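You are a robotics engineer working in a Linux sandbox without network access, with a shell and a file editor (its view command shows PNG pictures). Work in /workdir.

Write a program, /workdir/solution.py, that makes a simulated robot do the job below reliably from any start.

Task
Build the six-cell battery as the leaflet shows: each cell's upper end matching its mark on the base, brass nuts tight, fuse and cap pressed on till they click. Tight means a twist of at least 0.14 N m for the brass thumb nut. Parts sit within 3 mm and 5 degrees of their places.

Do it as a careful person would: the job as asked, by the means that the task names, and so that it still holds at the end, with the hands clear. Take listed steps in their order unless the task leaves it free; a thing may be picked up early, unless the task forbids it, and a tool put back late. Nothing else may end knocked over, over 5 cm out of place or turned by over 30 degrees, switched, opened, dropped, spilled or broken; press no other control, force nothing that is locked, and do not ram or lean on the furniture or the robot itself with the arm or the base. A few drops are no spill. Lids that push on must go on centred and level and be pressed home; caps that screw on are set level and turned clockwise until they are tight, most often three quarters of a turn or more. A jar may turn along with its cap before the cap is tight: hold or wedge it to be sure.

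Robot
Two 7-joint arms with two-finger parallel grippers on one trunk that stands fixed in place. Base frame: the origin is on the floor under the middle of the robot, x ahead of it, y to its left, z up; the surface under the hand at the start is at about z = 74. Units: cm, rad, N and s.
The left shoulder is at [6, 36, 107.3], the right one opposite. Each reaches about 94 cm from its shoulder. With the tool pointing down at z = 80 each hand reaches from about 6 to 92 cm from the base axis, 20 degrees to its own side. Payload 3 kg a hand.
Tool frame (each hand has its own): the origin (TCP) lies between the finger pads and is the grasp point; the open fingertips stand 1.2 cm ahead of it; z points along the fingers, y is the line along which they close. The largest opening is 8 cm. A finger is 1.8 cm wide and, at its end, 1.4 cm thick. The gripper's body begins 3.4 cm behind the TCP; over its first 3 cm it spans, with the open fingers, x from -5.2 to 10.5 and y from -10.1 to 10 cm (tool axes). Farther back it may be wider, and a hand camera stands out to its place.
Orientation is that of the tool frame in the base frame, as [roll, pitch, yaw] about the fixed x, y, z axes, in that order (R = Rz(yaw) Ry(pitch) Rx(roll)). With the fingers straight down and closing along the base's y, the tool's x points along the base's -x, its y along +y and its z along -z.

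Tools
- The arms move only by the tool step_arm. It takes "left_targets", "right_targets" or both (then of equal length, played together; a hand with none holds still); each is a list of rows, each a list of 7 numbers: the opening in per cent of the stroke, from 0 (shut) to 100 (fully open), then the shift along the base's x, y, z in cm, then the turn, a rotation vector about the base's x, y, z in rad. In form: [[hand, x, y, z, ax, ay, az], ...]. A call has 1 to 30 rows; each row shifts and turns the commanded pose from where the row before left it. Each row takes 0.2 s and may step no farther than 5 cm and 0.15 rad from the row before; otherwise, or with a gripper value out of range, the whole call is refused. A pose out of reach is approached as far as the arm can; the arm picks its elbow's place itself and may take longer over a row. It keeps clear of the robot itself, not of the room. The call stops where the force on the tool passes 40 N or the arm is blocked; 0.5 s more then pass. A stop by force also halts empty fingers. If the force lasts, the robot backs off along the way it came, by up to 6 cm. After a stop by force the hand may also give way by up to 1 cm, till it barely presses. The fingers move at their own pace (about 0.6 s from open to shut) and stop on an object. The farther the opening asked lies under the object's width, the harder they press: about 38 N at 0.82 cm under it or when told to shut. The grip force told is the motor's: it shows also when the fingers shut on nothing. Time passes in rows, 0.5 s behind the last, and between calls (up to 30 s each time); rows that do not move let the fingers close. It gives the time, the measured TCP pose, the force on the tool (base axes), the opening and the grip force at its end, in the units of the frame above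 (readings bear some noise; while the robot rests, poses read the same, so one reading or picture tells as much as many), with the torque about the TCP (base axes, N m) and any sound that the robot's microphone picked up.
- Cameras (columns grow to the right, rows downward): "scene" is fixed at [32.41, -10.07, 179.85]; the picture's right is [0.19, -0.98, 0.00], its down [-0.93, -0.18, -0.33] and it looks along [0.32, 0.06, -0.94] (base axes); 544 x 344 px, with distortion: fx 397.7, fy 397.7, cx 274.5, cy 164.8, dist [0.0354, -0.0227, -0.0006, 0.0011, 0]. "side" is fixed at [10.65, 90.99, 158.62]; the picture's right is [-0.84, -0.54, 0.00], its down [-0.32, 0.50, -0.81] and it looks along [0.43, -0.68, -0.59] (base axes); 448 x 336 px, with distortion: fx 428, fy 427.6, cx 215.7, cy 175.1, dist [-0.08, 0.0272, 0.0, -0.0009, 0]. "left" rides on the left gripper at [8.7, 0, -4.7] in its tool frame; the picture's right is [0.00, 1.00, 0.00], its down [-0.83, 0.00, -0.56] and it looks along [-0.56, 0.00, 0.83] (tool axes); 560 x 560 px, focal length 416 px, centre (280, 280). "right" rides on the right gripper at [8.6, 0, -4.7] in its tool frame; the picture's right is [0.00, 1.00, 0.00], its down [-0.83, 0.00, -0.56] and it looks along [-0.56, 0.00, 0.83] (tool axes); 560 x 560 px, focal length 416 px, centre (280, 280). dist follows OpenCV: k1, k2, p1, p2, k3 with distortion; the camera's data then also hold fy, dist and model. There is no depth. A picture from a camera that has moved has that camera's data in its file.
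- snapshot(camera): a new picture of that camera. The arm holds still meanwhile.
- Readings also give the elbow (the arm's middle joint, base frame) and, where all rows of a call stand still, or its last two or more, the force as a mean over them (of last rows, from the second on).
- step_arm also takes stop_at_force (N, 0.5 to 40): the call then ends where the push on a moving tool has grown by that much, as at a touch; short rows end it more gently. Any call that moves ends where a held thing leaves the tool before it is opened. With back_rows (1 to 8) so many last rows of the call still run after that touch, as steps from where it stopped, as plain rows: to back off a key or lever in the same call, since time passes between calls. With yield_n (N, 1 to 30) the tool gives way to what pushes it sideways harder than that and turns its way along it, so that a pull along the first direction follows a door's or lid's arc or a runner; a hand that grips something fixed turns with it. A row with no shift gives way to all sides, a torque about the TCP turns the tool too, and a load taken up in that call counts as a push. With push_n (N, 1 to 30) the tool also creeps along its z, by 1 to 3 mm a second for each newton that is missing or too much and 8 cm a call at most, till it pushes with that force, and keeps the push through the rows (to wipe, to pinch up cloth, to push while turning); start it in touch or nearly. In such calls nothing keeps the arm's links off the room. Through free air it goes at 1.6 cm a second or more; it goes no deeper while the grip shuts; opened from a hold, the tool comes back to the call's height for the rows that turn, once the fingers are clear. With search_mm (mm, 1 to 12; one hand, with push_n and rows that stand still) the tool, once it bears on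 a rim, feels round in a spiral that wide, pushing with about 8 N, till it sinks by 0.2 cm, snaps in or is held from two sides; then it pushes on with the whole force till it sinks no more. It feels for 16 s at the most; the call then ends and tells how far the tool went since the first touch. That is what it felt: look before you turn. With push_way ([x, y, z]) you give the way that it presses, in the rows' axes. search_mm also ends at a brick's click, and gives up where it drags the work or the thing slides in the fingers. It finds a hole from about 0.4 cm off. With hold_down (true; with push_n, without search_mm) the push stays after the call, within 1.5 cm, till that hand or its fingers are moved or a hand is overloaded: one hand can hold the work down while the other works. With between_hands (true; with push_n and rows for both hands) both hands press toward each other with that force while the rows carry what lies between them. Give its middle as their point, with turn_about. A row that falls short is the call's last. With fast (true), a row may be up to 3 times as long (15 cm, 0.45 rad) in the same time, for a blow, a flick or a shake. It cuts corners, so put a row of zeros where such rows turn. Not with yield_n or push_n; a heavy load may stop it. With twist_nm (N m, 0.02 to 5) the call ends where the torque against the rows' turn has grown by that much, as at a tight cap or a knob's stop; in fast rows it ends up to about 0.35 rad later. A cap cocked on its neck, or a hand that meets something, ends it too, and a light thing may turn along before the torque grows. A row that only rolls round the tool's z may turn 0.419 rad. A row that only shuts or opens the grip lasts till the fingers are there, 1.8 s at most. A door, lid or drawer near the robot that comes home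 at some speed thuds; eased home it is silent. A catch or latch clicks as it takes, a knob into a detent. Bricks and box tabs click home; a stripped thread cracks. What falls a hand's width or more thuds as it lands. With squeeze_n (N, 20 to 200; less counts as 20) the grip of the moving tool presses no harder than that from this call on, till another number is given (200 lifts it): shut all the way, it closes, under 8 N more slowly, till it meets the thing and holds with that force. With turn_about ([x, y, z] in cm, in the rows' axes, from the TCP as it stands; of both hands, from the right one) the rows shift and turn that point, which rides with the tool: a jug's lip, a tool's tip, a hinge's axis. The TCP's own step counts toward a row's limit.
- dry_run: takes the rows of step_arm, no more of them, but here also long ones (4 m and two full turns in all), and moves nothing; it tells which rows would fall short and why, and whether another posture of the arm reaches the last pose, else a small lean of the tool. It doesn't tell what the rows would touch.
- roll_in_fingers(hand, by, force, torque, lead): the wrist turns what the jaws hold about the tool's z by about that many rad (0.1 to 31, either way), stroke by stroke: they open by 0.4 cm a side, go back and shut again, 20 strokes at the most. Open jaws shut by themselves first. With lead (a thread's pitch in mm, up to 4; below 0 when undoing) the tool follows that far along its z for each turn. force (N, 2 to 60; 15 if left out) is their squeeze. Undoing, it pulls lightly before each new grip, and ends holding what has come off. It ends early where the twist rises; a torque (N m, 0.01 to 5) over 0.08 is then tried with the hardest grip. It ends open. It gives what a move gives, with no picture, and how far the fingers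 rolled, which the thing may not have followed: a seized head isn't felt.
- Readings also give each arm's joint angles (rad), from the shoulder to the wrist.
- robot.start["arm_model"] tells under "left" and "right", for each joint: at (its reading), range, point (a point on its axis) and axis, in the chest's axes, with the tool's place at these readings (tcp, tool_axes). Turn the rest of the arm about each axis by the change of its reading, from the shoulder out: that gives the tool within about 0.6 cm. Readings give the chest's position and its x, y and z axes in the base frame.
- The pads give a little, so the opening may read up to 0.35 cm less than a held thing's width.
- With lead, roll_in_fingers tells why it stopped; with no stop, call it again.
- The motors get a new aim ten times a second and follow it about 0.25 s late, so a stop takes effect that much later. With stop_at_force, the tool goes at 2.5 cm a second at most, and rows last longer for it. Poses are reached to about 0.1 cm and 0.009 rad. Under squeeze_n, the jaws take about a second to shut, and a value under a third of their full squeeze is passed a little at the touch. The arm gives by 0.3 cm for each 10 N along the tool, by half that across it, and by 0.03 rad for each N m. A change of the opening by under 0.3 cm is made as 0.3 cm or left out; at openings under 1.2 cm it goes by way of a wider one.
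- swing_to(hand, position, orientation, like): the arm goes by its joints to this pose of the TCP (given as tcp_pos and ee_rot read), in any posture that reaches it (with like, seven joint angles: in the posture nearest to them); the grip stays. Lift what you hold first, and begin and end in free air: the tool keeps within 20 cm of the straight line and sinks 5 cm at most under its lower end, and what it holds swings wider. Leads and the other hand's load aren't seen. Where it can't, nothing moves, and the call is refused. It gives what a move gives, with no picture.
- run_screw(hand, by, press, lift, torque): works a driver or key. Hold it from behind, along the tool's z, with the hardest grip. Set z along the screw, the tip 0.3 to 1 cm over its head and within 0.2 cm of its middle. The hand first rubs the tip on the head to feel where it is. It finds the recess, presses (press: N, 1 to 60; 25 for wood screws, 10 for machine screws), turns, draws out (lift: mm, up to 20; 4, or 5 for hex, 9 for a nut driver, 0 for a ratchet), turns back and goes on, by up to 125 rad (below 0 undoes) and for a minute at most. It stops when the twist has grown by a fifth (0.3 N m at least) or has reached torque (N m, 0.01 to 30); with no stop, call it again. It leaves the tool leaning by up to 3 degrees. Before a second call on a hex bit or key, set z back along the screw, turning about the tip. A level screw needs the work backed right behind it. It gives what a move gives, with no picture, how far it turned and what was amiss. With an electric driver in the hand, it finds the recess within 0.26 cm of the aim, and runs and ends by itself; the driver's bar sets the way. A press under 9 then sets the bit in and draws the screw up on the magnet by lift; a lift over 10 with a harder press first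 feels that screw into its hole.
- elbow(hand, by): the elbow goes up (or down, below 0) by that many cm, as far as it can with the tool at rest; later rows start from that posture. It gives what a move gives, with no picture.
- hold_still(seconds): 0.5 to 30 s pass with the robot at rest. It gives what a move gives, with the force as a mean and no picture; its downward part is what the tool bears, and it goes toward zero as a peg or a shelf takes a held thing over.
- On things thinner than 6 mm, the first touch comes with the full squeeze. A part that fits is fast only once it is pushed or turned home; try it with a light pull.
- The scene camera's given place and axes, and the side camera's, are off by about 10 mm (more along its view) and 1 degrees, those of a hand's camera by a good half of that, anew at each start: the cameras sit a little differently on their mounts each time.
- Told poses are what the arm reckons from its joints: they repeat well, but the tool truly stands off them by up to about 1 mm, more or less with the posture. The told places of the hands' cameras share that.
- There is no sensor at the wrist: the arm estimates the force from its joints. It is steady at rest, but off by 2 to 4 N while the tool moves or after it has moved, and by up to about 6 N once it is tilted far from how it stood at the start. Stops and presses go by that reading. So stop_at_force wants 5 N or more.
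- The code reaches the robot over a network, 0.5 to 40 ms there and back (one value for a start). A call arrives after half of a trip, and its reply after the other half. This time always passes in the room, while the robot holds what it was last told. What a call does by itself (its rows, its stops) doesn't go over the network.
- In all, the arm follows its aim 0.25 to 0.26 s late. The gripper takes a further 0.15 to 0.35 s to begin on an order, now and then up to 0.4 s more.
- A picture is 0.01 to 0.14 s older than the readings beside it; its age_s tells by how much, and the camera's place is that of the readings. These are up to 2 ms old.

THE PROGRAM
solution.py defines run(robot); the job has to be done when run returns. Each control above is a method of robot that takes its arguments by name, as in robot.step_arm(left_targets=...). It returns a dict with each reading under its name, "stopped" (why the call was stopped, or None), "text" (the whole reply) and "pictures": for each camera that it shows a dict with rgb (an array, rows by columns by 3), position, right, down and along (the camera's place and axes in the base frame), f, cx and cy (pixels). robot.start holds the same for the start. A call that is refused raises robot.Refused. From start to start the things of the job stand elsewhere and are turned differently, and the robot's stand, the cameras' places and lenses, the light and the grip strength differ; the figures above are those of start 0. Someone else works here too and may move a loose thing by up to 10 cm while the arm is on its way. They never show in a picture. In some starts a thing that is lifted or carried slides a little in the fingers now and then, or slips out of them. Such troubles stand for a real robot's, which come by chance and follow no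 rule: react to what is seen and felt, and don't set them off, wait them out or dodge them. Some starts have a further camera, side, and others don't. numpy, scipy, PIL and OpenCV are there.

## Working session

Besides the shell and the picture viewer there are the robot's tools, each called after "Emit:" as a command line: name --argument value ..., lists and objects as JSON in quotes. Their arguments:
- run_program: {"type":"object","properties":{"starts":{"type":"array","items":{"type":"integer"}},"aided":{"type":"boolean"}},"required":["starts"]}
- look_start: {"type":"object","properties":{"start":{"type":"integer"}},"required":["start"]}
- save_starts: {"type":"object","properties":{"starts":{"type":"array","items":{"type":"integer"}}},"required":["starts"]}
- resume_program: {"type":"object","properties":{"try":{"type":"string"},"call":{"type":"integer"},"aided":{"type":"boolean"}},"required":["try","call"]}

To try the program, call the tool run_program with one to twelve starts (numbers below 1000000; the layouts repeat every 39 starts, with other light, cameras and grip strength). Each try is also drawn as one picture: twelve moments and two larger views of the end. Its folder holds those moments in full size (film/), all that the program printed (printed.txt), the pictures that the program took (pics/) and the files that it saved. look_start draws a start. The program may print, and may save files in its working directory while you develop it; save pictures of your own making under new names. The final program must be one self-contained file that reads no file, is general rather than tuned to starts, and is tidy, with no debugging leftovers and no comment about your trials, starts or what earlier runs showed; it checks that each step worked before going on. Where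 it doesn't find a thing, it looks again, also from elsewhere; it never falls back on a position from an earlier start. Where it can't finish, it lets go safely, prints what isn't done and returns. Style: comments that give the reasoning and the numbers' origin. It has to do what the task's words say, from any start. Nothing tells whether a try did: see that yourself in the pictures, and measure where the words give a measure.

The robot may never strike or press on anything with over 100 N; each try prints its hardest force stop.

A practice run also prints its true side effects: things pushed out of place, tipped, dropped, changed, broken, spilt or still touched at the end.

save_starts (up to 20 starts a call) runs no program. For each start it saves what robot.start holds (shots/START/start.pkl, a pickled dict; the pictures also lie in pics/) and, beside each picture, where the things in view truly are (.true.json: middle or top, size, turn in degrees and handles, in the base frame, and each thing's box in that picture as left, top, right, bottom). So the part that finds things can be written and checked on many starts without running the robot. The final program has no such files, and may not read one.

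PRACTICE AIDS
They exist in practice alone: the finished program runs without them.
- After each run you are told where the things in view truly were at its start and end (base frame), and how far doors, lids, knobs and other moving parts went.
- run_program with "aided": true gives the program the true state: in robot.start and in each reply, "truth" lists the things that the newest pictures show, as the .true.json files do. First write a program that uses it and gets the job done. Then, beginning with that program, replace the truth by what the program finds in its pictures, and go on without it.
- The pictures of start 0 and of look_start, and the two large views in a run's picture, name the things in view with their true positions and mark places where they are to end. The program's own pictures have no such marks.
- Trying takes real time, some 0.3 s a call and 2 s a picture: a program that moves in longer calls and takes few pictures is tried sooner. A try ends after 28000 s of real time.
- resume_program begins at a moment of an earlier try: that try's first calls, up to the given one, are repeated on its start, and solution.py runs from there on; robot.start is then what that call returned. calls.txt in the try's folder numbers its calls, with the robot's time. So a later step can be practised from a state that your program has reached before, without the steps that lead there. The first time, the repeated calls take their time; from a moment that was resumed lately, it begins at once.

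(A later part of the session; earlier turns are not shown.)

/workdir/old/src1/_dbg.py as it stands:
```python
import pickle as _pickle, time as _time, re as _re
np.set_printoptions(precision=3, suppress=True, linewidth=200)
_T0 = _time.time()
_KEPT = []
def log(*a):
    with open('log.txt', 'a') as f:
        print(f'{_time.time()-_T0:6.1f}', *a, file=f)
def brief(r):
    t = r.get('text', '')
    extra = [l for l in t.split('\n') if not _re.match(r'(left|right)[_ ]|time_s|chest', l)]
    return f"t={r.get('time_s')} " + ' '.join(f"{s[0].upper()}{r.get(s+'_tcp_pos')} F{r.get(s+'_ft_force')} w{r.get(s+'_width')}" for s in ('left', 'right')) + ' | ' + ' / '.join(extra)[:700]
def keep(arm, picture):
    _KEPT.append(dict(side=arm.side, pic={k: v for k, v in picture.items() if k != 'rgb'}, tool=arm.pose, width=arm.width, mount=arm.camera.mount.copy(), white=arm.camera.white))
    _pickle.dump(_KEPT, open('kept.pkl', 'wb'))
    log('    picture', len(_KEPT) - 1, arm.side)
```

Emit:
run_program --starts '[58,59,61]' --aided true

```text
start 58: the program ran to its end; ended at 1537 s after 1354 calls; force stops 1, the hardest at 40 N; side effects: none; picture: runs/037_start58/film.png
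truly, at the start (base frame, cm): battery base middle [53.7, -0.5, 79.4], turned -22.0 degrees; link strip middle [58.9, 21.2, 75.7], turned -86.0 degrees; black cell holder middle [70.8, 22.0, 76.0], turned -86.0 degrees; grey cell holder middle [52.9, 20.8, 76.0], turned -86.0 degrees; contact board middle [43.2, 21.5, 75.0], turned 86.0 degrees; battery cover middle [64.9, 21.6, 75.9], turned -86.0 degrees; lithium cell middle [79.2, -22.0, 77.5], turned -28.0 degrees; lithium cell middle [67.9, -20.5, 78.1], turned -90.0 degrees; lithium cell middle [69.5, -5.0, 77.5], turned -83.0 degrees; lithium cell middle [73.1, -15.3, 78.1], turned -90.0 degrees; lithium cell middle [47.5, -33.2, 77.5], turned 34.0 degrees; lithium cell middle [67.9, -25.7, 78.1], turned -90.0 degrees; brass thumb nut middle [75.2, 1.8, 74.6], turned 114.0 degrees; brass thumb nut middle [39.1, -19.3, 74.6], turned 28.0 degrees; purple fuse middle [67.9, 1.4, 74.4], turned 179.0 degrees; red socket cap middle [67.7, -31.5, 74.8], turned -131.0 degrees
truly, at the end (base frame, cm): battery base middle [53.7, -0.4, 79.4], turned -21.0 degrees; link strip middle [58.9, 21.2, 75.7], turned -86.0 degrees; black cell holder middle [70.8, 22.0, 76.0], turned -86.0 degrees; grey cell holder middle [52.9, 20.8, 76.0], turned -86.0 degrees; contact board middle [43.2, 21.5, 75.0], turned 86.0 degrees; battery cover middle [64.9, 21.6, 75.9], turned -86.0 degrees; lithium cell middle [79.2, -22.0, 77.5], turned -28.0 degrees; lithium cell middle [68.3, -20.6, 78.1], turned -91.0 degrees; lithium cell middle [69.5, -5.0, 77.5], turned -83.0 degrees; lithium cell middle [73.5, -15.5, 78.1], turned -91.0 degrees; lithium cell middle [47.5, -33.2, 77.5], turned 34.0 degrees; lithium cell middle [68.2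, -25.8, 78.1], turned -91.0 degrees; brass thumb nut middle [77.6, 3.4, 74.6], turned 140.0 degrees; brass thumb nut middle [68.3, -15.5, 75.7], turned 177.0 degrees; purple fuse middle [67.9, 1.4, 74.4], turned 179.0 degrees; red socket cap middle [63.7, -19.7, 75.1], turned -120.0 degrees

start 59: the program ran to its end; ended at 1622 s after 1496 calls; force stops 0; side effects: none; picture: runs/037_start59/film.png
truly, at the start (base frame, cm): battery base middle [68.5, 4.8, 79.4], turned -94.0 degrees; link strip middle [55.9, 26.1, 75.0], turned 43.0 degrees; black cell holder middle [68.8, 31.5, 75.9], turned 83.0 degrees; grey cell holder middle [52.7, 14.1, 74.6], turned -20.0 degrees; contact board middle [87.5, 27.3, 76.4], turned -86.0 degrees; battery cover middle [75.5, 26.5, 75.9], turned -86.0 degrees; lithium cell middle [54.1, 6.1, 77.5], turned -121.0 degrees; lithium cell middle [81.4, -14.0, 78.1], turned -89.0 degrees; lithium cell middle [58.6, -4.4, 77.5], turned -169.0 degrees; lithium cell middle [86.4, -8.7, 78.1], turned -89.0 degrees; lithium cell middle [82.1, -28.2, 77.5], turned -108.0 degrees; lithium cell middle [81.5, -19.2, 78.1], turned -89.0 degrees; brass thumb nut middle [81.2, 9.9, 74.6], turned 15.0 degrees; brass thumb nut middle [75.1, -19.4, 74.6], turned -9.0 degrees; purple fuse middle [54.5, -26.0, 74.4], turned 21.0 degrees; red socket cap middle [62.1, 7.3, 74.8], turned 169.0 degrees
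truly, at the end (base frame, cm): battery base middle [68.5, 4.9, 79.4], turned -94.0 degrees; link strip middle [55.9, 26.1, 75.0], turned 43.0 degrees; black cell holder middle [68.8, 31.5, 75.9], turned 83.0 degrees; grey cell holder middle [52.7, 14.1, 74.6], turned -20.0 degrees; contact board middle [87.5, 27.3, 76.4], turned -86.0 degrees; battery cover middle [75.5, 26.5, 75.9], turned -86.0 degrees; lithium cell middle [54.1, 6.1, 77.5], turned -121.0 degrees; lithium cell middle [81.4, -14.0, 78.1], turned -89.0 degrees; lithium cell middle [58.6, -4.4, 77.5], turned -169.0 degrees; lithium cell middle [86.4, -8.7, 78.1], turned -89.0 degrees; lithium cell middle [82.1, -28.2, 77.5], turned -108.0 degrees; lithium cell middle [81.5, -19.2, 78.1], turned -89.0 degrees; brass thumb nut middle [81.2, 9.9, 74.6], turned 15.0 degrees; brass thumb nut middle [73.1, -14.7, 74.6], turned 48.0 degrees; purple fuse middle [54.5, -26.0, 74.4], turned 21.0 degrees; red socket cap middle [45.9, -4.7, 74.8], turned -1.0 degrees

start 61: the program crashed; ended at 1311 s after 1131 calls; force stops 0; side effects: none; picture: runs/037_start61/film.png
truly, at the start (base frame, cm): battery base middle [64.5, 4.9, 79.4], turned -172.0 degrees; link strip middle [56.2, 25.8, 75.7], turned -95.0 degrees; black cell holder middle [70.3, 27.0, 76.0], turned -92.0 degrees; grey cell holder middle [37.8, 18.0, 74.6], turned -31.0 degrees; contact board middle [78.0, 31.5, 76.3], turned -93.0 degrees; battery cover middle [64.3, 27.2, 75.9], turned -92.0 degrees; lithium cell middle [70.7, -28.7, 77.5], turned -180.0 degrees; lithium cell middle [68.6, -14.8, 78.1], turned -88.0 degrees; lithium cell middle [81.3, -18.9, 77.5], turned -143.0 degrees; lithium cell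 middle [73.6, -9.4, 78.1], turned -88.0 degrees; lithium cell middle [77.5, 10.8, 77.5], turned -1.0 degrees; lithium cell middle [68.7, -20.0, 78.1], turned -88.0 degrees; brass thumb nut middle [64.8, -2.4, 74.6], turned 64.0 degrees; brass thumb nut middle [48.7, 5.5, 74.6], turned 94.0 degrees; purple fuse middle [42.5, -22.7, 74.4], turned 5.0 degrees; red socket cap middle [50.0, 11.7, 74.8], turned -110.0 degrees
truly, at the end (base frame, cm): battery base middle [64.5, 4.9, 79.4], turned -172.0 degrees; link strip middle [56.2, 25.8, 75.7], turned -95.0 degrees; black cell holder middle [70.3, 27.0, 76.0], turned -92.0 degrees; grey cell holder middle [37.8, 18.0, 74.6], turned -31.0 degrees; contact board middle [78.0, 31.5, 76.3], turned -93.0 degrees; battery cover middle [64.3, 27.2, 75.9], turned -92.0 degrees; lithium cell middle [70.7, -28.7, 77.5], turned -180.0 degrees; lithium cell middle [68.5, -14.8, 78.1], turned -88.0 degrees; lithium cell middle [81.3, -18.9, 77.5], turned -143.0 degrees; lithium cell middle [73.6, -9.5, 78.1], turned -88.0 degrees; lithium cell middle [77.5, 10.8, 77.5], turned -1.0 degrees; lithium cell middle [68.7, -20.0, 78.1], turned -89.0 degrees; brass thumb nut middle [65.5, -20.4, 75.9], turned -129.0 degrees; brass thumb nut middle [65.3, -20.2, 74.6], turned 1.0 degrees; purple fuse middle [42.5, -22.7, 74.4], turned 5.0 degrees; red socket cap middle [70.7, -11.8, 76.5], turned -173.0 degrees
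Traceback (most recent call last):
  File "solution.py", line 2260, in run
    job.persist(recover)
    ~~~~~~~~~~~^^^^^^^^^
  File "solution.py", line 2186, in persist
    if move():
       ~~~~^^
  File "solution.py", line 2254, in recover
    job.take(*pick[1:]) if part.inspected else job.inspect(*pick[1:])
                                                            ~~~~^^^^
TypeError: 'NoneType' object is not subscriptable
```

```bash
cd /workdir && for s in 58 59 61; do echo == $s; ./ls_ 037_start$s 400 | grep -E "====|----|TRUTH|INSPECT|LIES|TROUBLE|FAILED|DOWN|GRIP" | sed -E 's/np.float64//g; s/TRUTH base[^ ]* [^ ]* [^ ]* /T /; s/T link.*(nut\[.*nut\[[^ ]* [^ ]* [^ ]*).*(cap\[.*)/T \1 \2/; s/red socket //; s/(INSPECT.*\] [0-9]+) \[.*/\1/' | cut -c1-130 | head -75; done
```

```text
== 58
  84.2 ==== TOPPLE cap
  94.3 LIES [(0, (0.96)), (90, (0.26)), (86, (0.56)), (180, (0.76))]
  94.3 INSPECT cap 0.97 [ 67.666 -31.43   74.027] 0
  97.3 GRIP 2.04 2.15
 107.0 T cap[47.2, -8.0, 74.7]y90t90
 107.0 ---- RECOVER
 166.8 LIES [(3, (0.64)), (90, (0.69)), (88, (0.92)), (177, (0.49))]
 166.8 INSPECT cap 0.93 [48.073 -7.973 74.705] 88
 171.4 GRIP 2.04 2.15
 179.2 DOWN cap [ 48.125 -14.105  74.   ] 30
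 180.6 T cap[47.9, -13.8, 74.8]y-148t180
 184.3 LIES [(1, (0.96)), (90, (0.32)), (86, (0.69)), (180, (1.08))]
 184.3 INSPECT cap 0.96 [ 47.973 -13.733  75.563] 180
 189.5 GRIP 1.32 1.3500000000000003
 198.2 DOWN cap [ 47.712 -16.669  75.075] 0
 199.6 T cap[48.0, -16.3, 75.1]y-118t90
 204.4 LIES [(3, (0.31)), (90, (0.83)), (90, (0.31)), (175, (0.33))]
 204.4 INSPECT cap 0.84 [ 47.486 -16.919  75.098] 90
 208.0 GRIP 1.32 1.35
 214.4 DOWN cap [ 48.041 -13.966  74.   ] 60
 215.9 T cap[47.9, -14.4, 74.8]y60t0
 222.0 LIES [(1, (0.96)), (93, (0.27)), (87, (0.65)), (179, (0.75))]
 222.1 INSPECT cap 0.97 [ 47.988 -14.317  74.022] 1
 222.1 ==== TOPPLE nut
 227.9 LIES [(1, (0.82)), (86, (0.7)), (177, (0.65))]
 227.9 INSPECT nut 0.84 [74.959  1.834 73.967] 1
 233.0 GRIP 1.9 1.95
 233.6 TROUBLE the nut slipped out of the fingers
 234.0 T link strip[58.9, 21.2, 75.7]y-86t0 black cell holder[70.8, 22.0, 76.0]y-86t0 grey cell holder[52.9, 20.8, 76.0]y-86t0 con
 298.3 LIES [(1, (0.77)), (86, (0.5)), (177, (0.58))]
 298.3 INSPECT nut 0.79 [ 38.896 -19.306  74.023] 1
 306.6 GRIP 1.88 1.95
 313.7 T nut[77.6, 3.4, 74.6]y140t180 nut[45.2, -6.1, 75.0]y-91t90
 313.7 ---- RECOVER
 367.6 LIES [(4, (0.33)), (90, (0.63)), (153, (0.34))]
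 367.6 INSPECT nut 0.66 [45.922 -6.035 74.921] 90
 371.0 GRIP 1.86 1.9789364560734322
 376.3 DOWN nut [ 48.021 -19.945  74.   ] -151
 377.2 T nut[77.6, 3.4, 74.6]y140t180 nut[48.1, -19.8, 74.6]y15t0
 381.8 LIES [(2, (0.82)), (96, (0.48)), (176, (0.6))]
 381.8 INSPECT nut 0.85 [ 47.893 -19.764  74.064] 2
 381.8 ==== TOPPLE cap
 387.0 LIES [(1, (0.88)), (93, (0.31)), (87, (0.52)), (179, (0.72))]
 387.0 INSPECT cap 0.89 [ 48.004 -14.33   73.997] 1
 390.1 GRIP 2.04 2.15
 394.4 T cap[56.0, -17.3, 75.3]y60t90
 450.6 LIES [(4, (0.73)), (91, (0.37)), (88, (1.07)), (176, (0.58))]
 450.6 INSPECT cap 0.97 [ 55.412 -16.826  75.269] 88
 454.3 GRIP 2.06 2.15
 463.9 T cap[48.9, -8.0, 74.8]y-90t180
 463.9 ---- RECOVER
 514.6 LIES [(0, (0.9)), (91, (0.49)), (92, (0.32)), (180, (0.98))]
 514.6 INSPECT cap 0.88 [48.777 -8.021 75.646] 180
 519.5 GRIP 1.32 1.3500000000000003
 520.0 TROUBLE the cap slipped out of the fingers
 520.5 T link strip[58.9, 21.2, 75.7]y-86t0 black cell holder[70.8, 22.0, 76.0]y-86t0 grey cell holder[52.9, 20.8, 76.0]y-86t0 con
 572.8 LIES [(1, (0.96)), (91, (0.55)), (87, (0.35)), (180, (1.03))]
 572.8 INSPECT cap 0.93 [48.481 -7.895 75.653] 180
 577.6 GRIP 1.32 1.3500000000000003
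 584.4 DOWN cap [40.037 -9.146 75.075] 0
 585.7 T cap[40.0, -9.6, 75.1]y-91t90
 589.6 LIES [(3, (0.4)), (90, (0.88)), (86, (0.3)), (175, (0.3))]
 589.7 INSPECT cap 0.88 [40.062 -8.777 75.166] 90
 592.0 GRIP 1.32 1.35
 600.8 DOWN cap [40.037 -9.905 74.   ] -80
 602.3 T cap[39.9, -9.6, 74.8]y100t0
 606.2 LIES [(1, (0.98)), (90, (0.24)), (92, (0.53)), (179, (0.77))]
 606.2 INSPECT cap 0.98 [40.013 -9.534 73.961] 1
 607.0 ==== TOPPLE nut
 615.8 LIES [(1, (0.74)), (89, (0.39)), (180, (0.54))]
 615.9 INSPECT nut 0.77 [ 48.15  -19.606  74.066] 1
 624.3 GRIP 1.86 1.95
 633.1 T nut[77.6, 3.4, 74.6]y140t180 nut[47.1, -8.0, 75.0]y-90t90
 687.5 LIES [(1, (0.28)), (89, (0.65)), (178, (0.35))]
 687.5 INSPECT nut 0.66 [46.426 -7.977 74.981] 89
== 59
  79.4 ==== TOPPLE cap
  88.6 LIES [(0, (0.98)), (87, (0.35)), (87, (0.57)), (180, (0.78))]
  88.6 INSPECT cap 0.98 [62.06   7.267 74.065] 0
  92.1 TROUBLE the fingers met something beside the cap
  92.6 T link strip[55.9, 26.1, 75.0]y43t5 black cell holder[68.8, 31.5, 75.9]y83t4 grey cell holder[52.7, 14.1, 74.6]y-20t0 conta
 137.3 LIES [(0, (0.96)), (92, (0.5)), (89, (0.63)), (180, (0.75))]
 137.3 INSPECT cap 0.96 [61.878  7.216 74.148] 0
 140.4 GRIP 1.29 1.35
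 149.6 T cap[51.2, 0.0, 75.1]y-180t90
 201.6 LIES [(2, (0.46)), (90, (0.89)), (89, (0.37)), (178, (0.37))]
 201.6 INSPECT cap 0.9 [52.109 -0.102 75.123] 90
 208.4 GRIP 1.31 1.35
 225.3 T cap[46.4, -3.9, 74.8]y-59t180
 225.3 ---- RECOVER
 269.3 LIES [(1, (0.97)), (90, (0.31)), (85, (0.73)), (180, (1.09))]
 269.3 INSPECT cap 0.98 [46.521 -3.994 75.601] 180
 274.4 GRIP 2.07 2.15
 280.9 DOWN cap [ 48.354 -11.187  74.675] 150
 282.1 T cap[48.2, -11.6, 74.7]y-30t90
 286.6 LIES [(0, (0.7)), (89, (0.59)), (89, (0.76)), (179, (0.56))]
 286.6 INSPECT cap 0.76 [ 48.568 -10.92   74.741] 89
 289.0 GRIP 2.07 2.15
 294.2 DOWN cap [ 48.049 -12.159  74.   ] -30
 295.4 T cap[48.4, -11.7, 74.8]y-30t0
 300.0 LIES [(0, (0.91)), (91, (0.31)), (86, (0.59)), (180, (0.73))]
 300.0 INSPECT cap 0.93 [ 48.507 -11.768  73.975] 0
 300.0 ==== TOPPLE nut
 304.9 LIES [(1, (0.69)), (66, (0.4)), (177, (0.62))]
 304.9 INSPECT nut 0.7 [ 75.166 -19.471  73.982] 1
 307.9 GRIP 1.88 1.95
 308.6 TROUBLE the nut slipped out of the fingers
 309.1 T link strip[55.9, 26.1, 75.0]y43t5 black cell holder[68.8, 31.5, 75.9]y83t4 grey cell holder[52.7, 14.1, 74.6]y-20t0 conta
 361.0 LIES [(27, (0.37)), (91, (0.46)), (178, (0.49))]
 361.0 INSPECT nut 0.5 [ 73.08  -14.871  75.244] 178
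 363.2 TROUBLE the nut is no longer where it was
 363.6 T link strip[55.9, 26.1, 75.0]y43t5 black cell holder[68.8, 31.5, 75.9]y83t4 grey cell holder[52.7, 14.1, 74.6]y-20t0 conta
 404.8 LIES [(1, (0.48)), (66, (0.33)), (179, (0.44))]
 404.8 INSPECT nut 0.56 [ 73.234 -14.789  73.678] 1
 408.3 TROUBLE the nut is no longer where it was
 408.6 T link strip[55.9, 26.1, 75.0]y43t5 black cell holder[68.8, 31.5, 75.9]y83t4 grey cell holder[52.7, 14.1, 74.6]y-20t0 conta
 454.0 LIES [(3, (0.53)), (91, (0.52)), (178, (0.48))]
 454.0 INSPECT nut 0.59 [ 73.139 -14.782  73.764] 3
 456.8 TROUBLE the nut is no longer where it was
 457.1 T link strip[55.9, 26.1, 75.0]y43t5 black cell holder[68.8, 31.5, 75.9]y83t4 grey cell holder[52.7, 14.1, 74.6]y-20t0 conta
 500.4 LIES [(3, (0.54)), (90, (0.48)), (179, (0.47))]
 500.4 INSPECT nut 0.6 [ 73.174 -14.795  73.707] 3
 502.9 TROUBLE the nut is no longer where it was
 503.3 T link strip[55.9, 26.1, 75.0]y43t5 black cell holder[68.8, 31.5, 75.9]y83t4 grey cell holder[52.7, 14.1, 74.6]y-20t0 conta
 548.7 LIES [(3, (0.51)), (91, (0.48)), (179, (0.49))]
 548.7 INSPECT nut 0.56 [ 73.159 -14.777  73.717] 3
 551.7 TROUBLE the nut is no longer where it was
 552.1 T link strip[55.9, 26.1, 75.0]y43t5 black cell holder[68.8, 31.5, 75.9]y83t4 grey cell holder[52.7, 14.1, 74.6]y-20t0 conta
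 596.6 LIES [(3, (0.51)), (92, (0.5)), (179, (0.49))]
 596.6 INSPECT nut 0.56 [ 73.198 -14.803  73.697] 3
 599.6 TROUBLE the nut is no longer where it was
 600.0 T link strip[55.9, 26.1, 75.0]y43t5 black cell holder[68.8, 31.5, 75.9]y83t4 grey cell holder[52.7, 14.1, 74.6]y-20t0 conta
 643.6 LIES [(2, (0.52)), (93, (0.47)), (179, (0.5))]
 643.6 INSPECT nut 0.57 [ 73.114 -14.795  73.743] 2
 646.3 TROUBLE the nut is no longer where it was
 646.7 T link strip[55.9, 26.1, 75.0]y43t5 black cell holder[68.8, 31.5, 75.9]y83t4 grey cell holder[52.7, 14.1, 74.6]y-20t0 conta
 646.7 FAILED the nut is no longer where it was
 646.7 ==== TOPPLE cap
 689.6 LIES [(1, (0.95)), (91, (0.32)), (87, (0.57)), (179, (0.76))]
 689.7 INSPECT cap 0.97 [ 48.393 -11.668  74.088] 1
 695.4 GRIP 2.05 2.15
 703.1 T cap[50.8, -0.5, 74.7]y60t90
 703.1 ---- RECOVER
 749.7 LIES [(1, (0.64)), (91, (0.65)), (91, (0.86)), (179, (0.5))]
 749.7 INSPECT cap 0.89 [51.543 -1.006 74.812] 91
 755.8 GRIP 2.01 2.15
 763.3 DOWN cap [46.056 -3.534 74.   ] 180
 764.5 T cap[45.9, -4.7, 74.8]y-1t0
 769.5 INSPECT cap 0.29 [46.323 -3.494 73.522] 29
 769.5 TROUBLE the cap is not where it seemed to be
 770.0 T link strip[55.9, 26.1, 75.0]y43t5 black cell holder[68.8, 31.5, 75.9]y83t4 grey cell holder[52.7, 14.1, 74.6]y-20t0 conta
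== 61
  76.6 ==== TOPPLE cap
  84.7 LIES [(1, (0.93)), (89, (0.22)), (90, (0.41)), (180, (0.71))]
  84.7 INSPECT cap 0.93 [49.99  11.787 74.03 ] 1
  87.8 GRIP 2.02 2.15
  96.1 T cap[50.7, -3.1, 74.7]y-150t90
 147.6 LIES [(6, (0.69)), (90, (0.25)), (89, (0.96)), (174, (0.54))]
 147.6 INSPECT cap 0.91 [51.131 -3.775 74.756] 89
 151.8 GRIP 2.06 2.15
 158.5 T cap[44.1, -0.9, 74.8]y179t180
 158.5 ---- RECOVER
 208.5 LIES [(0, (0.96)), (91, (0.33)), (85, (0.69)), (180, (1.08))]
 208.5 INSPECT cap 0.97 [44.097 -0.758 75.618] 180
 213.3 GRIP 2.04 2.15
 220.4 DOWN cap [47.652 -7.251 74.675] -150
 221.7 T cap[47.8, -7.9, 74.7]y-150t90
 226.0 LIES [(3, (0.62)), (91, (0.73)), (88, (0.88)), (177, (0.47))]
 226.0 INSPECT cap 0.89 [47.559 -7.169 74.795] 88
 228.8 GRIP 2.02 2.15
 234.9 DOWN cap [48.065 -8.024 74.   ] 30
 236.2 T cap[47.8, -7.7, 74.8]y-150t0
 239.7 LIES [(1, (0.91)), (88, (0.32)), (87, (0.46)), (179, (0.72))]
 239.7 INSPECT cap 0.92 [47.833 -7.624 74.23 ] 1
 240.6 ==== TOPPLE nut
 249.2 LIES [(1, (0.7)), (70, (0.4)), (177, (0.58))]
 249.2 INSPECT nut 0.71 [48.647  5.556 74.045] 1
 257.4 GRIP 1.89 1.95
 265.6 T nut[64.8, -2.4, 74.6]y64t0 nut[47.7, -0.2, 74.6]y175t180
 315.9 LIES [(1, (0.68)), (89, (0.6)), (179, (0.82))]
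 315.9 INSPECT nut 0.77 [47.676 -0.101 75.218] 179
 319.9 GRIP 1.87 1.9738963207915936
 328.9 T nut[64.8, -2.4, 74.6]y64t0 nut[65.3, -20.2, 74.6]y1t0
 328.9 ---- RECOVER
 372.9 LIES [(1, (0.75)), (97, (0.44)), (178, (0.62))]
 372.9 INSPECT nut 0.78 [64.83  -2.27  74.157] 1
 373.0 ==== TOPPLE cap
 378.8 LIES [(1, (0.96)), (83, (0.27)), (86, (0.58)), (179, (0.76))]
 378.8 INSPECT cap 0.96 [47.807 -7.654 74.03 ] 1
 383.7 GRIP 2.02 2.15
 388.8 T cap[49.0, -0.1, 74.7]y90t90
 441.0 LIES [(6, (0.69)), (83, (0.32)), (91, (0.86)), (174, (0.52))]
 441.0 INSPECT cap 0.86 [49.801 -0.006 74.703] 91
 447.6 GRIP 2.04 2.15
 453.3 T cap[43.3, 4.0, 74.8]y90t0
 453.3 ---- RECOVER
 493.7 LIES [(1, (0.97)), (89, (0.29)), (86, (0.7)), (179, (0.76))]
 493.7 INSPECT cap 0.98 [43.337  3.996 74.089] 1
 493.7 ==== TOPPLE nut
 499.8 LIES [(1, (0.68)), (86, (0.65)), (179, (0.63))]
 499.8 INSPECT nut 0.7 [64.857 -2.287 74.068] 1
 504.1 GRIP 1.87 1.95
 513.7 T nut[51.1, -2.1, 75.0]y-90t90 nut[65.3, -20.2, 74.6]y1t0
 564.5 LIES [(30, (0.41)), (89, (0.66)), (171, (0.43))]
 564.5 INSPECT nut 0.69 [51.684 -2.116 75.104] 89
 570.7 GRIP 1.87 1.9776002491635198
 578.4 T nut[65.5, -20.4, 75.9]y-128t12 nut[65.3, -20.2, 74.6]y1t0
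 578.4 ---- RECOVER
 627.0 LIES [(2, (0.11)), (90, (0.27)), (177, (0.11))]
 627.0 INSPECT nut 0.29 [73.591 52.611 75.701] 90
 627.0 TROUBLE the nut is not where it seemed to be
 627.9 T link strip[56.2, 25.8, 75.7]y-95t0 black cell holder[70.3, 27.0, 76.0]y-92t0 grey cell holder[37.8, 18.0, 74.6]y-31t0 con
 666.1 TROUBLE not found
 669.9 T link strip[56.2, 25.8, 75.7]y-95t0 black cell holder[70.3, 27.0, 76.0]y-92t0 grey cell holder[37.8, 18.0, 74.6]y-31t0 con
 710.6 LIES [(6, (0.69)), (123, (0.41)), (179, (0.47))]
 710.7 INSPECT nut 0.74 [ 65.539 -20.294  75.39 ] 6
 710.7 ==== TOPPLE cap
 717.3 LIES [(1, (0.97)), (86, (0.28)), (87, (0.53)), (179, (0.75))]
 717.3 INSPECT cap 0.97 [43.283  3.974 74.11 ] 1
 723.5 GRIP 2.02 2.15
 736.2 T cap[44.2, 0.1, 74.8]y-101t0
 788.6 LIES [(1, (0.94)), (91, (0.24)), (90, (0.41)), (179, (0.77))]
 788.6 INSPECT cap 0.96 [44.22   0.188 74.072] 1
 796.5 GRIP 2.02 2.15
 807.4 T cap[69.6, -11.3, 76.5]y-174t90
 807.4 ---- RECOVER
 857.6 LIES [(3, (0.61)), (91, (0.42)), (90, (0.91)), (177, (0.47))]
```

```bash
cd /workdir && ls && wc -l src/*.py && cat build.py && cat sm && cat lg
```

```text
build.py
dev.py
ds.py
exp
lg
lib0.py
ls_
mont.py
old
pics
runs
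shots
slips.py
sm
solution.py
src
start0
t1.py
t2.py
t3.py
t4.py
t5.py
t6.py
t7.py
tab.py
tbuilt.py
tfind.py
tfuse.py
tgrey.py
tl.py
tleaf.py
tlying.py
tlying2.py
tmp
tplan.py
troom.py
trouble.py
tview.py
why.py
zstat.py
    75 src/_dbg.py
    83 src/a_geometry.py
   325 src/b_vision.py
   126 src/c_parts.py
   192 src/d_find.py
    96 src/e_room.py
   254 src/f_arm.py
   383 src/g_plan.py
   297 src/h_job.py
   368 src/i_build.py
    12 src/z_run.py
  2211 total
import sys,glob
# python3 build.py [experiment.py] [--final]
final='--final' in sys.argv
args=[a for a in sys.argv[1:] if not a.startswith('--')]
parts=[open(f).read() for f in sorted(glob.glob('/workdir/src/[a-y]_*.py'))]
tail="".join(open(a).read() for a in args) if args else open('/workdir/src/z_run.py').read()
if not final: parts.insert(1,open('/workdir/src/_dbg.py').read())
s=''.join(p.rstrip('\n')+'\n\n\n' for p in parts)+tail
opt=dict(a[2:].split('=') for a in sys.argv[1:] if a.startswith('--') and '=' in a)
if 'resume' in opt:
    r,n=opt['resume'].split(':'); r=sorted(glob.glob(f'/workdir/runs/{r}*'))[0]; s=s.replace('RESUME = None',f'RESUME = ({r!r}, {n})'); print(r,n)
if '--quick' in sys.argv: s=s.replace('QUICK = False','QUICK = True')
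if 'limit' in opt: s=s.replace('LIMIT = 1500','LIMIT = '+opt['limit'])
if final: s=''.join(l for l in s.splitlines(True) if not l.rstrip().endswith('#DBG'))
open('/workdir/solution.py','w').write(s)
compile(s,'solution.py','exec'); print(len(s.splitlines()),'lines')
#!/usr/bin/env python3
# one-line-per-step summary of runs
import sys,glob,re
for d in sorted(glob.glob('/workdir/runs/'+sys.argv[1]+'*')):
    out=[]; 
    for l in open(d+'/log.txt'):
        w=l.split()
        if len(w)<2: continue
        if w[1]=='PUT' and 'None' not in l: out.append(w[3][:2]+('' if '(0, 0)' in l else "'"))
        elif w[1]=='IN' and out and out[-1][:2] in('nu','fu','ca'): out[-1]+=w[2]+('*' if w[3]=='True' else '')
        elif w[1]=='TROUBLE': out.append('['+' '.join(w[2:]).replace('the ','')[:34]+']')
        elif w[1]=='DOWN' and w[2]!='TO': out.append('v'+w[2][:2])
        elif w[1]=='PRESSED': out.append('P'+w[2]+('*' if w[4]=='True' else ''))
    print(d[-2:] if d[-3]=='t' else d.split('start')[-1],w[0],' '.join(out))
#!/bin/bash
d=$(ls -d /workdir/runs/${1:-*}* | sort | tail -1)
sed -E "s/ \| stops so far: [0-9]+, the hardest at [0-9]+ N//; s/step_arm \{//; s/_targets//; s/np.float64//g" $d/log.txt
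```

```bash
cd /workdir && cat src/a_geometry.py src/f_arm.py
```

```text
import copy
import itertools

import cv2
import numpy as np
from scipy.spatial import ConvexHull, cKDTree
from scipy.spatial.transform import Rotation

# ---------------------------------------------------------------------------
# Geometry. Lengths are in cm, angles in rad, poses are 4 x 4 matrices.
# ---------------------------------------------------------------------------

EX, EY, EZ = np.eye(3)
DEG = np.pi / 180


def unit(v):
    return v / np.maximum(np.linalg.norm(v, axis=-1, keepdims=True), 1e-12)


def wrap(angle):
    return (angle + np.pi) % (2 * np.pi) - np.pi


def turn(rotvec):
    return cv2.Rodrigues(np.asarray(rotvec, float))[0]


def rotvec_of(axes):
    return Rotation.from_matrix(axes).as_rotvec()


def pose(place=(0, 0, 0), axes=None):
    result = np.eye(4)
    result[:3, 3] = place
    if axes is not None:
        result[:3, :3] = axes
    return result


def level(place, yaw):
    return pose(place, turn(EZ * yaw))


def inverse(p):
    return pose(-p[:3, :3].T @ p[:3, 3], p[:3, :3].T)


def apply(p, points):
    return np.asarray(points, float) @ p[:3, :3].T + p[:3, 3]


def shifted(p, shift):
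    return pose(p[:3, 3] + shift, p[:3, :3])


def at_height(p, z):
    return shifted(p, EZ * (z - p[2, 3]))


def nudged(p, step):
    """The pose moved by step = (shift, rotation vector), in its own axes."""
    return p @ pose(step[:3], turn(step[3:]))


def difference(a, b):
    """The step that nudges pose a to pose b."""
    d = inverse(a) @ b
    return np.r_[d[:3, 3], rotvec_of(d[:3, :3])]


def yaw_of(p):
    return np.arctan2(p[1, 0], p[0, 0])


def tilt_of(p):
    return np.arccos(np.clip(p[2, 2], -1, 1))


def distance(a, b):
    return float(np.linalg.norm(np.asarray(a, float) - b))


# ---------------------------------------------------------------------------
# The arms
# ---------------------------------------------------------------------------

DOWN = np.diag([-1.0, 1.0, -1.0])
STROKE = 8.0


def tool_axes(yaw, lean=(0, 0, 0)):
    """Fingers down and turned by yaw, then leant by a level rotation vector."""
    return turn(lean) @ turn(EZ * yaw) @ DOWN


def lean_toward(bearing, angle):
    """The lean that points the fingers by an angle toward a bearing."""
    return angle * np.array([np.sin(bearing), -np.cos(bearing), 0])


def lean_of(tool):
    return np.pi - tilt_of(tool)


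def yaw_and_lean(axes):
    lean = unit(np.array([axes[1, 2], -axes[0, 2], 0])) * lean_of(axes)
    return yaw_of(turn(-lean) @ axes @ DOWN), lean


def block_points(xs, ys, zs, spacing=1.0):
    """Points all over a box, given its limits along each axis."""
    grid = np.stack(np.meshgrid(*[np.linspace(*span, int(np.ptp(span) / spacing) + 2) for span in (xs, ys, zs)]), -1)
    inner = np.zeros(grid.shape[:3], bool)
    inner[1:-1, 1:-1, 1:-1] = True
    return grid[~inner]


# The hand in its tool frame, measured in pictures: body, the box on its back, camera, strut, wrist.
HAND = np.vstack([
    block_points((-2.2, 2.2), (-10, 10), (-9.5, -3.4), 1.3),
    block_points((-5.2, -2.2), (-1.6, 1.6), (-7.4, -3.7)),
    block_points((7.5, 9.6), (-1.2, 1.2), (-5.9, -4.1)),
    block_points((8.6, 10.6), (-1.2, 1.2), (-7.4, -5.9)),
    np.linspace((2.2, 0, -8.6), (8.1, 0, -6.2), 8),
    [(4.4 * np.cos(a), 4.4 * np.sin(a), z) for a in np.arange(16) * np.pi / 8 for z in (-10.3, -13, -16, -20)]])
BOWL = unit(block_points((-1, 1), (-1, 1), (-1, 0), 0.3))
# One finger, from its pad outward: 1.8 wide, and 1.4 thick at its tip, 2.6 at its root.
TIP = 1.2
FINGER = np.vstack([block_points((-0.9, 0.9), (0, thick), (z, z), 0.35)
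                    for z, thick in ((TIP, 1.4), (0, 1.7), (-1.7, 2.2), (-3.4, 2.6))])
FINGER = np.unique(FINGER, axis=0)


def finger_points(opening):
    points = FINGER + (0, opening / 2, 0)
    return np.vstack([points, points * (1, -1, 1)])


def finger_solids(tool, width):
    """A box round each finger, a little generous, for what the fingers hide."""
    return [Prism(None, 2.3, 3.0, -3.5, 1.25, 0, (0, side * (width / 2 + 1.45))).solid(tool) for side in (1, -1)]


class Trouble(Exception):
    """Something is not as expected; the bench has to be looked over again."""


class Failure(Exception):
    """The job can't be finished."""


class Rig:
    """The robot and its newest readings."""

    def __init__(self, robot):
        self.robot, self.readings, self.heard = robot, dict(robot.start), ''

    def call(self, tool, **arguments):
        reply = getattr(self.robot, tool)(**arguments)
        self.readings.update(reply)
        self.heard += reply['text']
        log('   ', '+' + tool, {k: (len(v) if 'targets' in k else v) for k, v in arguments.items() if k not in ('position', 'like', 'orientation')}, brief(reply, arguments))  #DBG
        return reply


class Arm:
    def __init__(self, rig, side):
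        self.rig, self.side = rig, side
        self.sign = 1 if side == 'left' else -1
        self.shoulder = np.array([6, 36 * self.sign, 107.3])
        self.opening = STROKE
        self.camera = Camera()
        # The part in the hand, and its pose in the tool's frame.
        self.load, self.held = None, None
        self.home, self.other = pose((40, 50 * self.sign, 110), DOWN), None
        # The tool's readings stand a steady 0.5 mm or so off the camera's told places.
        # Every picture measures that, and all poses here are kept in the camera's terms.
        self.biases = [View(rig.readings['pictures'][side], self.camera).tool[:3, 3] - self.reading('tcp_pos')]
        self.aim = self.pose

    def reading(self, name):
        return np.array(self.rig.readings[f'{self.side}_{name}'])

    @property
    def pose(self):
        return pose(self.reading('tcp_pos') + np.mean(self.biases, axis=0),
                    Rotation.from_euler('xyz', self.reading('ee_rot')).as_matrix())

    @property
    def width(self):
        return float(self.reading('width'))

    def bearing(self, place):
        return np.arctan2(*(place - self.shoulder)[1::-1])

    def wrist_turn(self, target):
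        """How far the last joint stands from the middle of its range, near enough.

        That middle is 45 degrees inward of the line from the shoulder."""
        return wrap(yaw_and_lean(target[:3, :3])[0] - self.bearing(target[:3, 3]) + self.sign * 45 * DEG)

    def upright(self, place, wrist_turn):
        """The axes of fingers that point down at a place, with the last joint turned by so much."""
        return tool_axes(self.bearing(place) - self.sign * 45 * DEG + wrist_turn)

    def wrist(self, tool):
        """The wrist's centre: 20.7 behind the TCP and 8.8 off the tool's axis, toward the shoulder."""
        along, outward = tool[:3, 2], unit((tool[:3, 3] - self.shoulder) * (1, 1, 0))
        return tool[:3, 3] - 20.7 * along - 8.8 * unit(outward - along * (outward @ along))

    def wrist_clear(self, relief, tool):
        """Whether the wrist, a ball of 8 cm radius, stays over things; it comes low when the tool leans far."""
        return headroom(np.maximum(relief.wide, relief.clutter), self.wrist(tool) + 8 * BOWL) > 0.5

    def reach_left(self, target):
        """By how much the wrist's centre stays within the arm's stretch, which is 71.9 by its model."""
        return 71.9 - distance(self.wrist(target), self.shoulder)

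    def might_reach(self, target):
        # The last joint turns 164 degrees each way; 10 are kept for the rough reckoning.
        return self.reach_left(target) > 0.8 and abs(self.wrist_turn(target)) < 154 * DEG

    @property
    def parked(self):
        return distance(self.aim[:3, 3], self.home[:3, 3]) < 1

    def way_home(self):
        # 100 is over everything, even with a cell in the hand.
        return [] if self.parked else [at_height(self.aim, max(self.aim[2, 3], 100)), self.home]

    def reaches(self, *targets):
        """Whether the robot's own dry run gets through these poses, once the other arm is parked."""
        def long_rows(arm, ends):
            return [tool for leg in zip([arm.aim, *ends], ends) for tool in arm.path(*leg)[::-6][::-1]]

        first, then = long_rows(self.other, self.other.way_home()), long_rows(self, targets)
        rows = {self.side + '_targets': self.rows([self.aim] * len(first) + then)}
        if first:
            rows[self.other.side + '_targets'] = self.other.rows(first + first[-1:] * len(then))
        try:
            return 'every row is in reach' in self.rig.robot.dry_run(**rows)['text']
        except self.rig.robot.Refused:
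            return False

    def path(self, start, end, pace=4.5):
        """Poses from start to end, a row apart; the wrist turns through its range's middle."""
        (yaw, lean), (_, last_lean) = yaw_and_lean(start[:3, :3]), yaw_and_lean(end[:3, :3])
        swing = (self.wrist_turn(end) - self.wrist_turn(start)
                 + self.bearing(end[:3, 3]) - self.bearing(start[:3, 3]))
        shift = end[:3, 3] - start[:3, 3]
        count = int(max(np.linalg.norm(shift) / pace, (abs(swing) + distance(lean, last_lean)) / 0.14)) + 1
        return [pose(start[:3, 3] + s * shift, tool_axes(yaw + s * swing, lean + s * (last_lean - lean)))
                for s in np.arange(1, count + 1) / count]

    def rows(self, poses):
        return [[100 * self.opening / STROKE, *map(float, b[:3, 3] - a[:3, 3]),
                 *map(float, rotvec_of(b[:3, :3] @ a[:3, :3].T))] for a, b in zip([self.aim, *poses], poses)]

    def follow(self, poses, **options):
        """Play poses row by row. True if the arm got to the last one."""
        for k in range(0, len(poses), 30):
            rows = self.rows(poses[k:k + 30])
            reply = self.rig.call('step_arm', **{self.side + '_targets': rows}, **options)
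            self.aim = poses[k:k + 30][-1]
            # After a stop, or short of a far pose, the robot's own aim is where it stands.
            miss = difference(self.aim, self.pose)
            if reply['stopped'] or np.linalg.norm(miss[:3]) > 0.6 or np.linalg.norm(miss[3:]) > 0.06:
                self.aim = self.pose
            if self.load and self.width < 0.2:
                lost, self.load = self.load, None
                raise Trouble(f'the {lost.kind.name} slipped out of the fingers')
            if reply['stopped']:
                return False
        return not poses or self.aim is poses[-1]

    def move(self, *targets, pace=4.5, **options):
        poses = [self.aim]
        for target in targets:
            poses += self.path(poses[-1], target, pace)
        return self.follow(poses[1:], **options)

    def swing(self, target):
        """Go to a pose high in the air, and arrive with the elbow on top.

        Row by row the elbow wanders, and near the shoulder that winds the first joints to their ends."""
        like = [-self.sign * self.bearing(target[:3, 3]), 0, 0, 2.2, 0, 1.1, self.sign * self.wrist_turn(target) - 0.79]
        try:
            self.rig.call('swing_to', hand=self.side, position=target[:3, 3].tolist(), like=list(map(float, like)),
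                          orientation=Rotation.from_matrix(target[:3, :3]).as_euler('xyz').tolist())
            self.aim = self.pose
        except self.rig.robot.Refused:
            log('SWING REFUSED')  #DBG
            self.move(target)

    def park(self):
        if not self.parked:
            self.move(self.way_home()[0])
            self.swing(self.home)

    def straighten(self):
        """Bring the elbow back on top; the third joint tells how far it has wandered."""
        if abs(self.reading('joint angles')[2]) > 0.8:
            self.rig.call('elbow', hand=self.side, by=30)
        if abs(self.reading('joint angles')[2]) > 1.2:
            self.move(at_height(self.aim, max(self.aim[2, 3], 100)))
            self.swing(self.home)

    def settle(self, target, points, within=0.035):
        """Go to the target so that points of the tool's frame are right from side to side.

        The arm ignores steps under 1 mm and lands with a scatter that its readings show,
        so it goes 4 mm up and back, aiming off by most of its last miss."""
        def miss():
            return np.linalg.norm((apply(self.pose, points) - apply(target, points))[:, :2], axis=1).max()

        if miss() > 0.3 or np.linalg.norm(difference(target, self.pose)[3:]) > 0.03:
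            self.move(target, pace=2)
        for _ in range(6):
            if miss() < within:
                return
            aim = nudged(self.aim, -0.7 * difference(target, self.pose))
            self.move(shifted(aim, 0.4 * EZ) @ level((0, 0, 0), 0.012), aim)

    def grip(self, opening, **options):
        self.opening = float(np.clip(opening, 0, STROKE))
        self.follow([self.aim], **options)
        return self.width

    def look(self, past_load=True):
        picture = self.rig.robot.snapshot(camera=self.side)['pictures'][self.side]
        view = View(picture, self.camera, finger_solids(self.pose, self.width))
        self.biases.append(view.tool[:3, 3] - self.reading('tcp_pos'))
        if self.load and past_load:
            view.solids += Part(self.load.kind, view.tool @ self.held).solids()
        keep(self, picture)  #DBG
        return view
```

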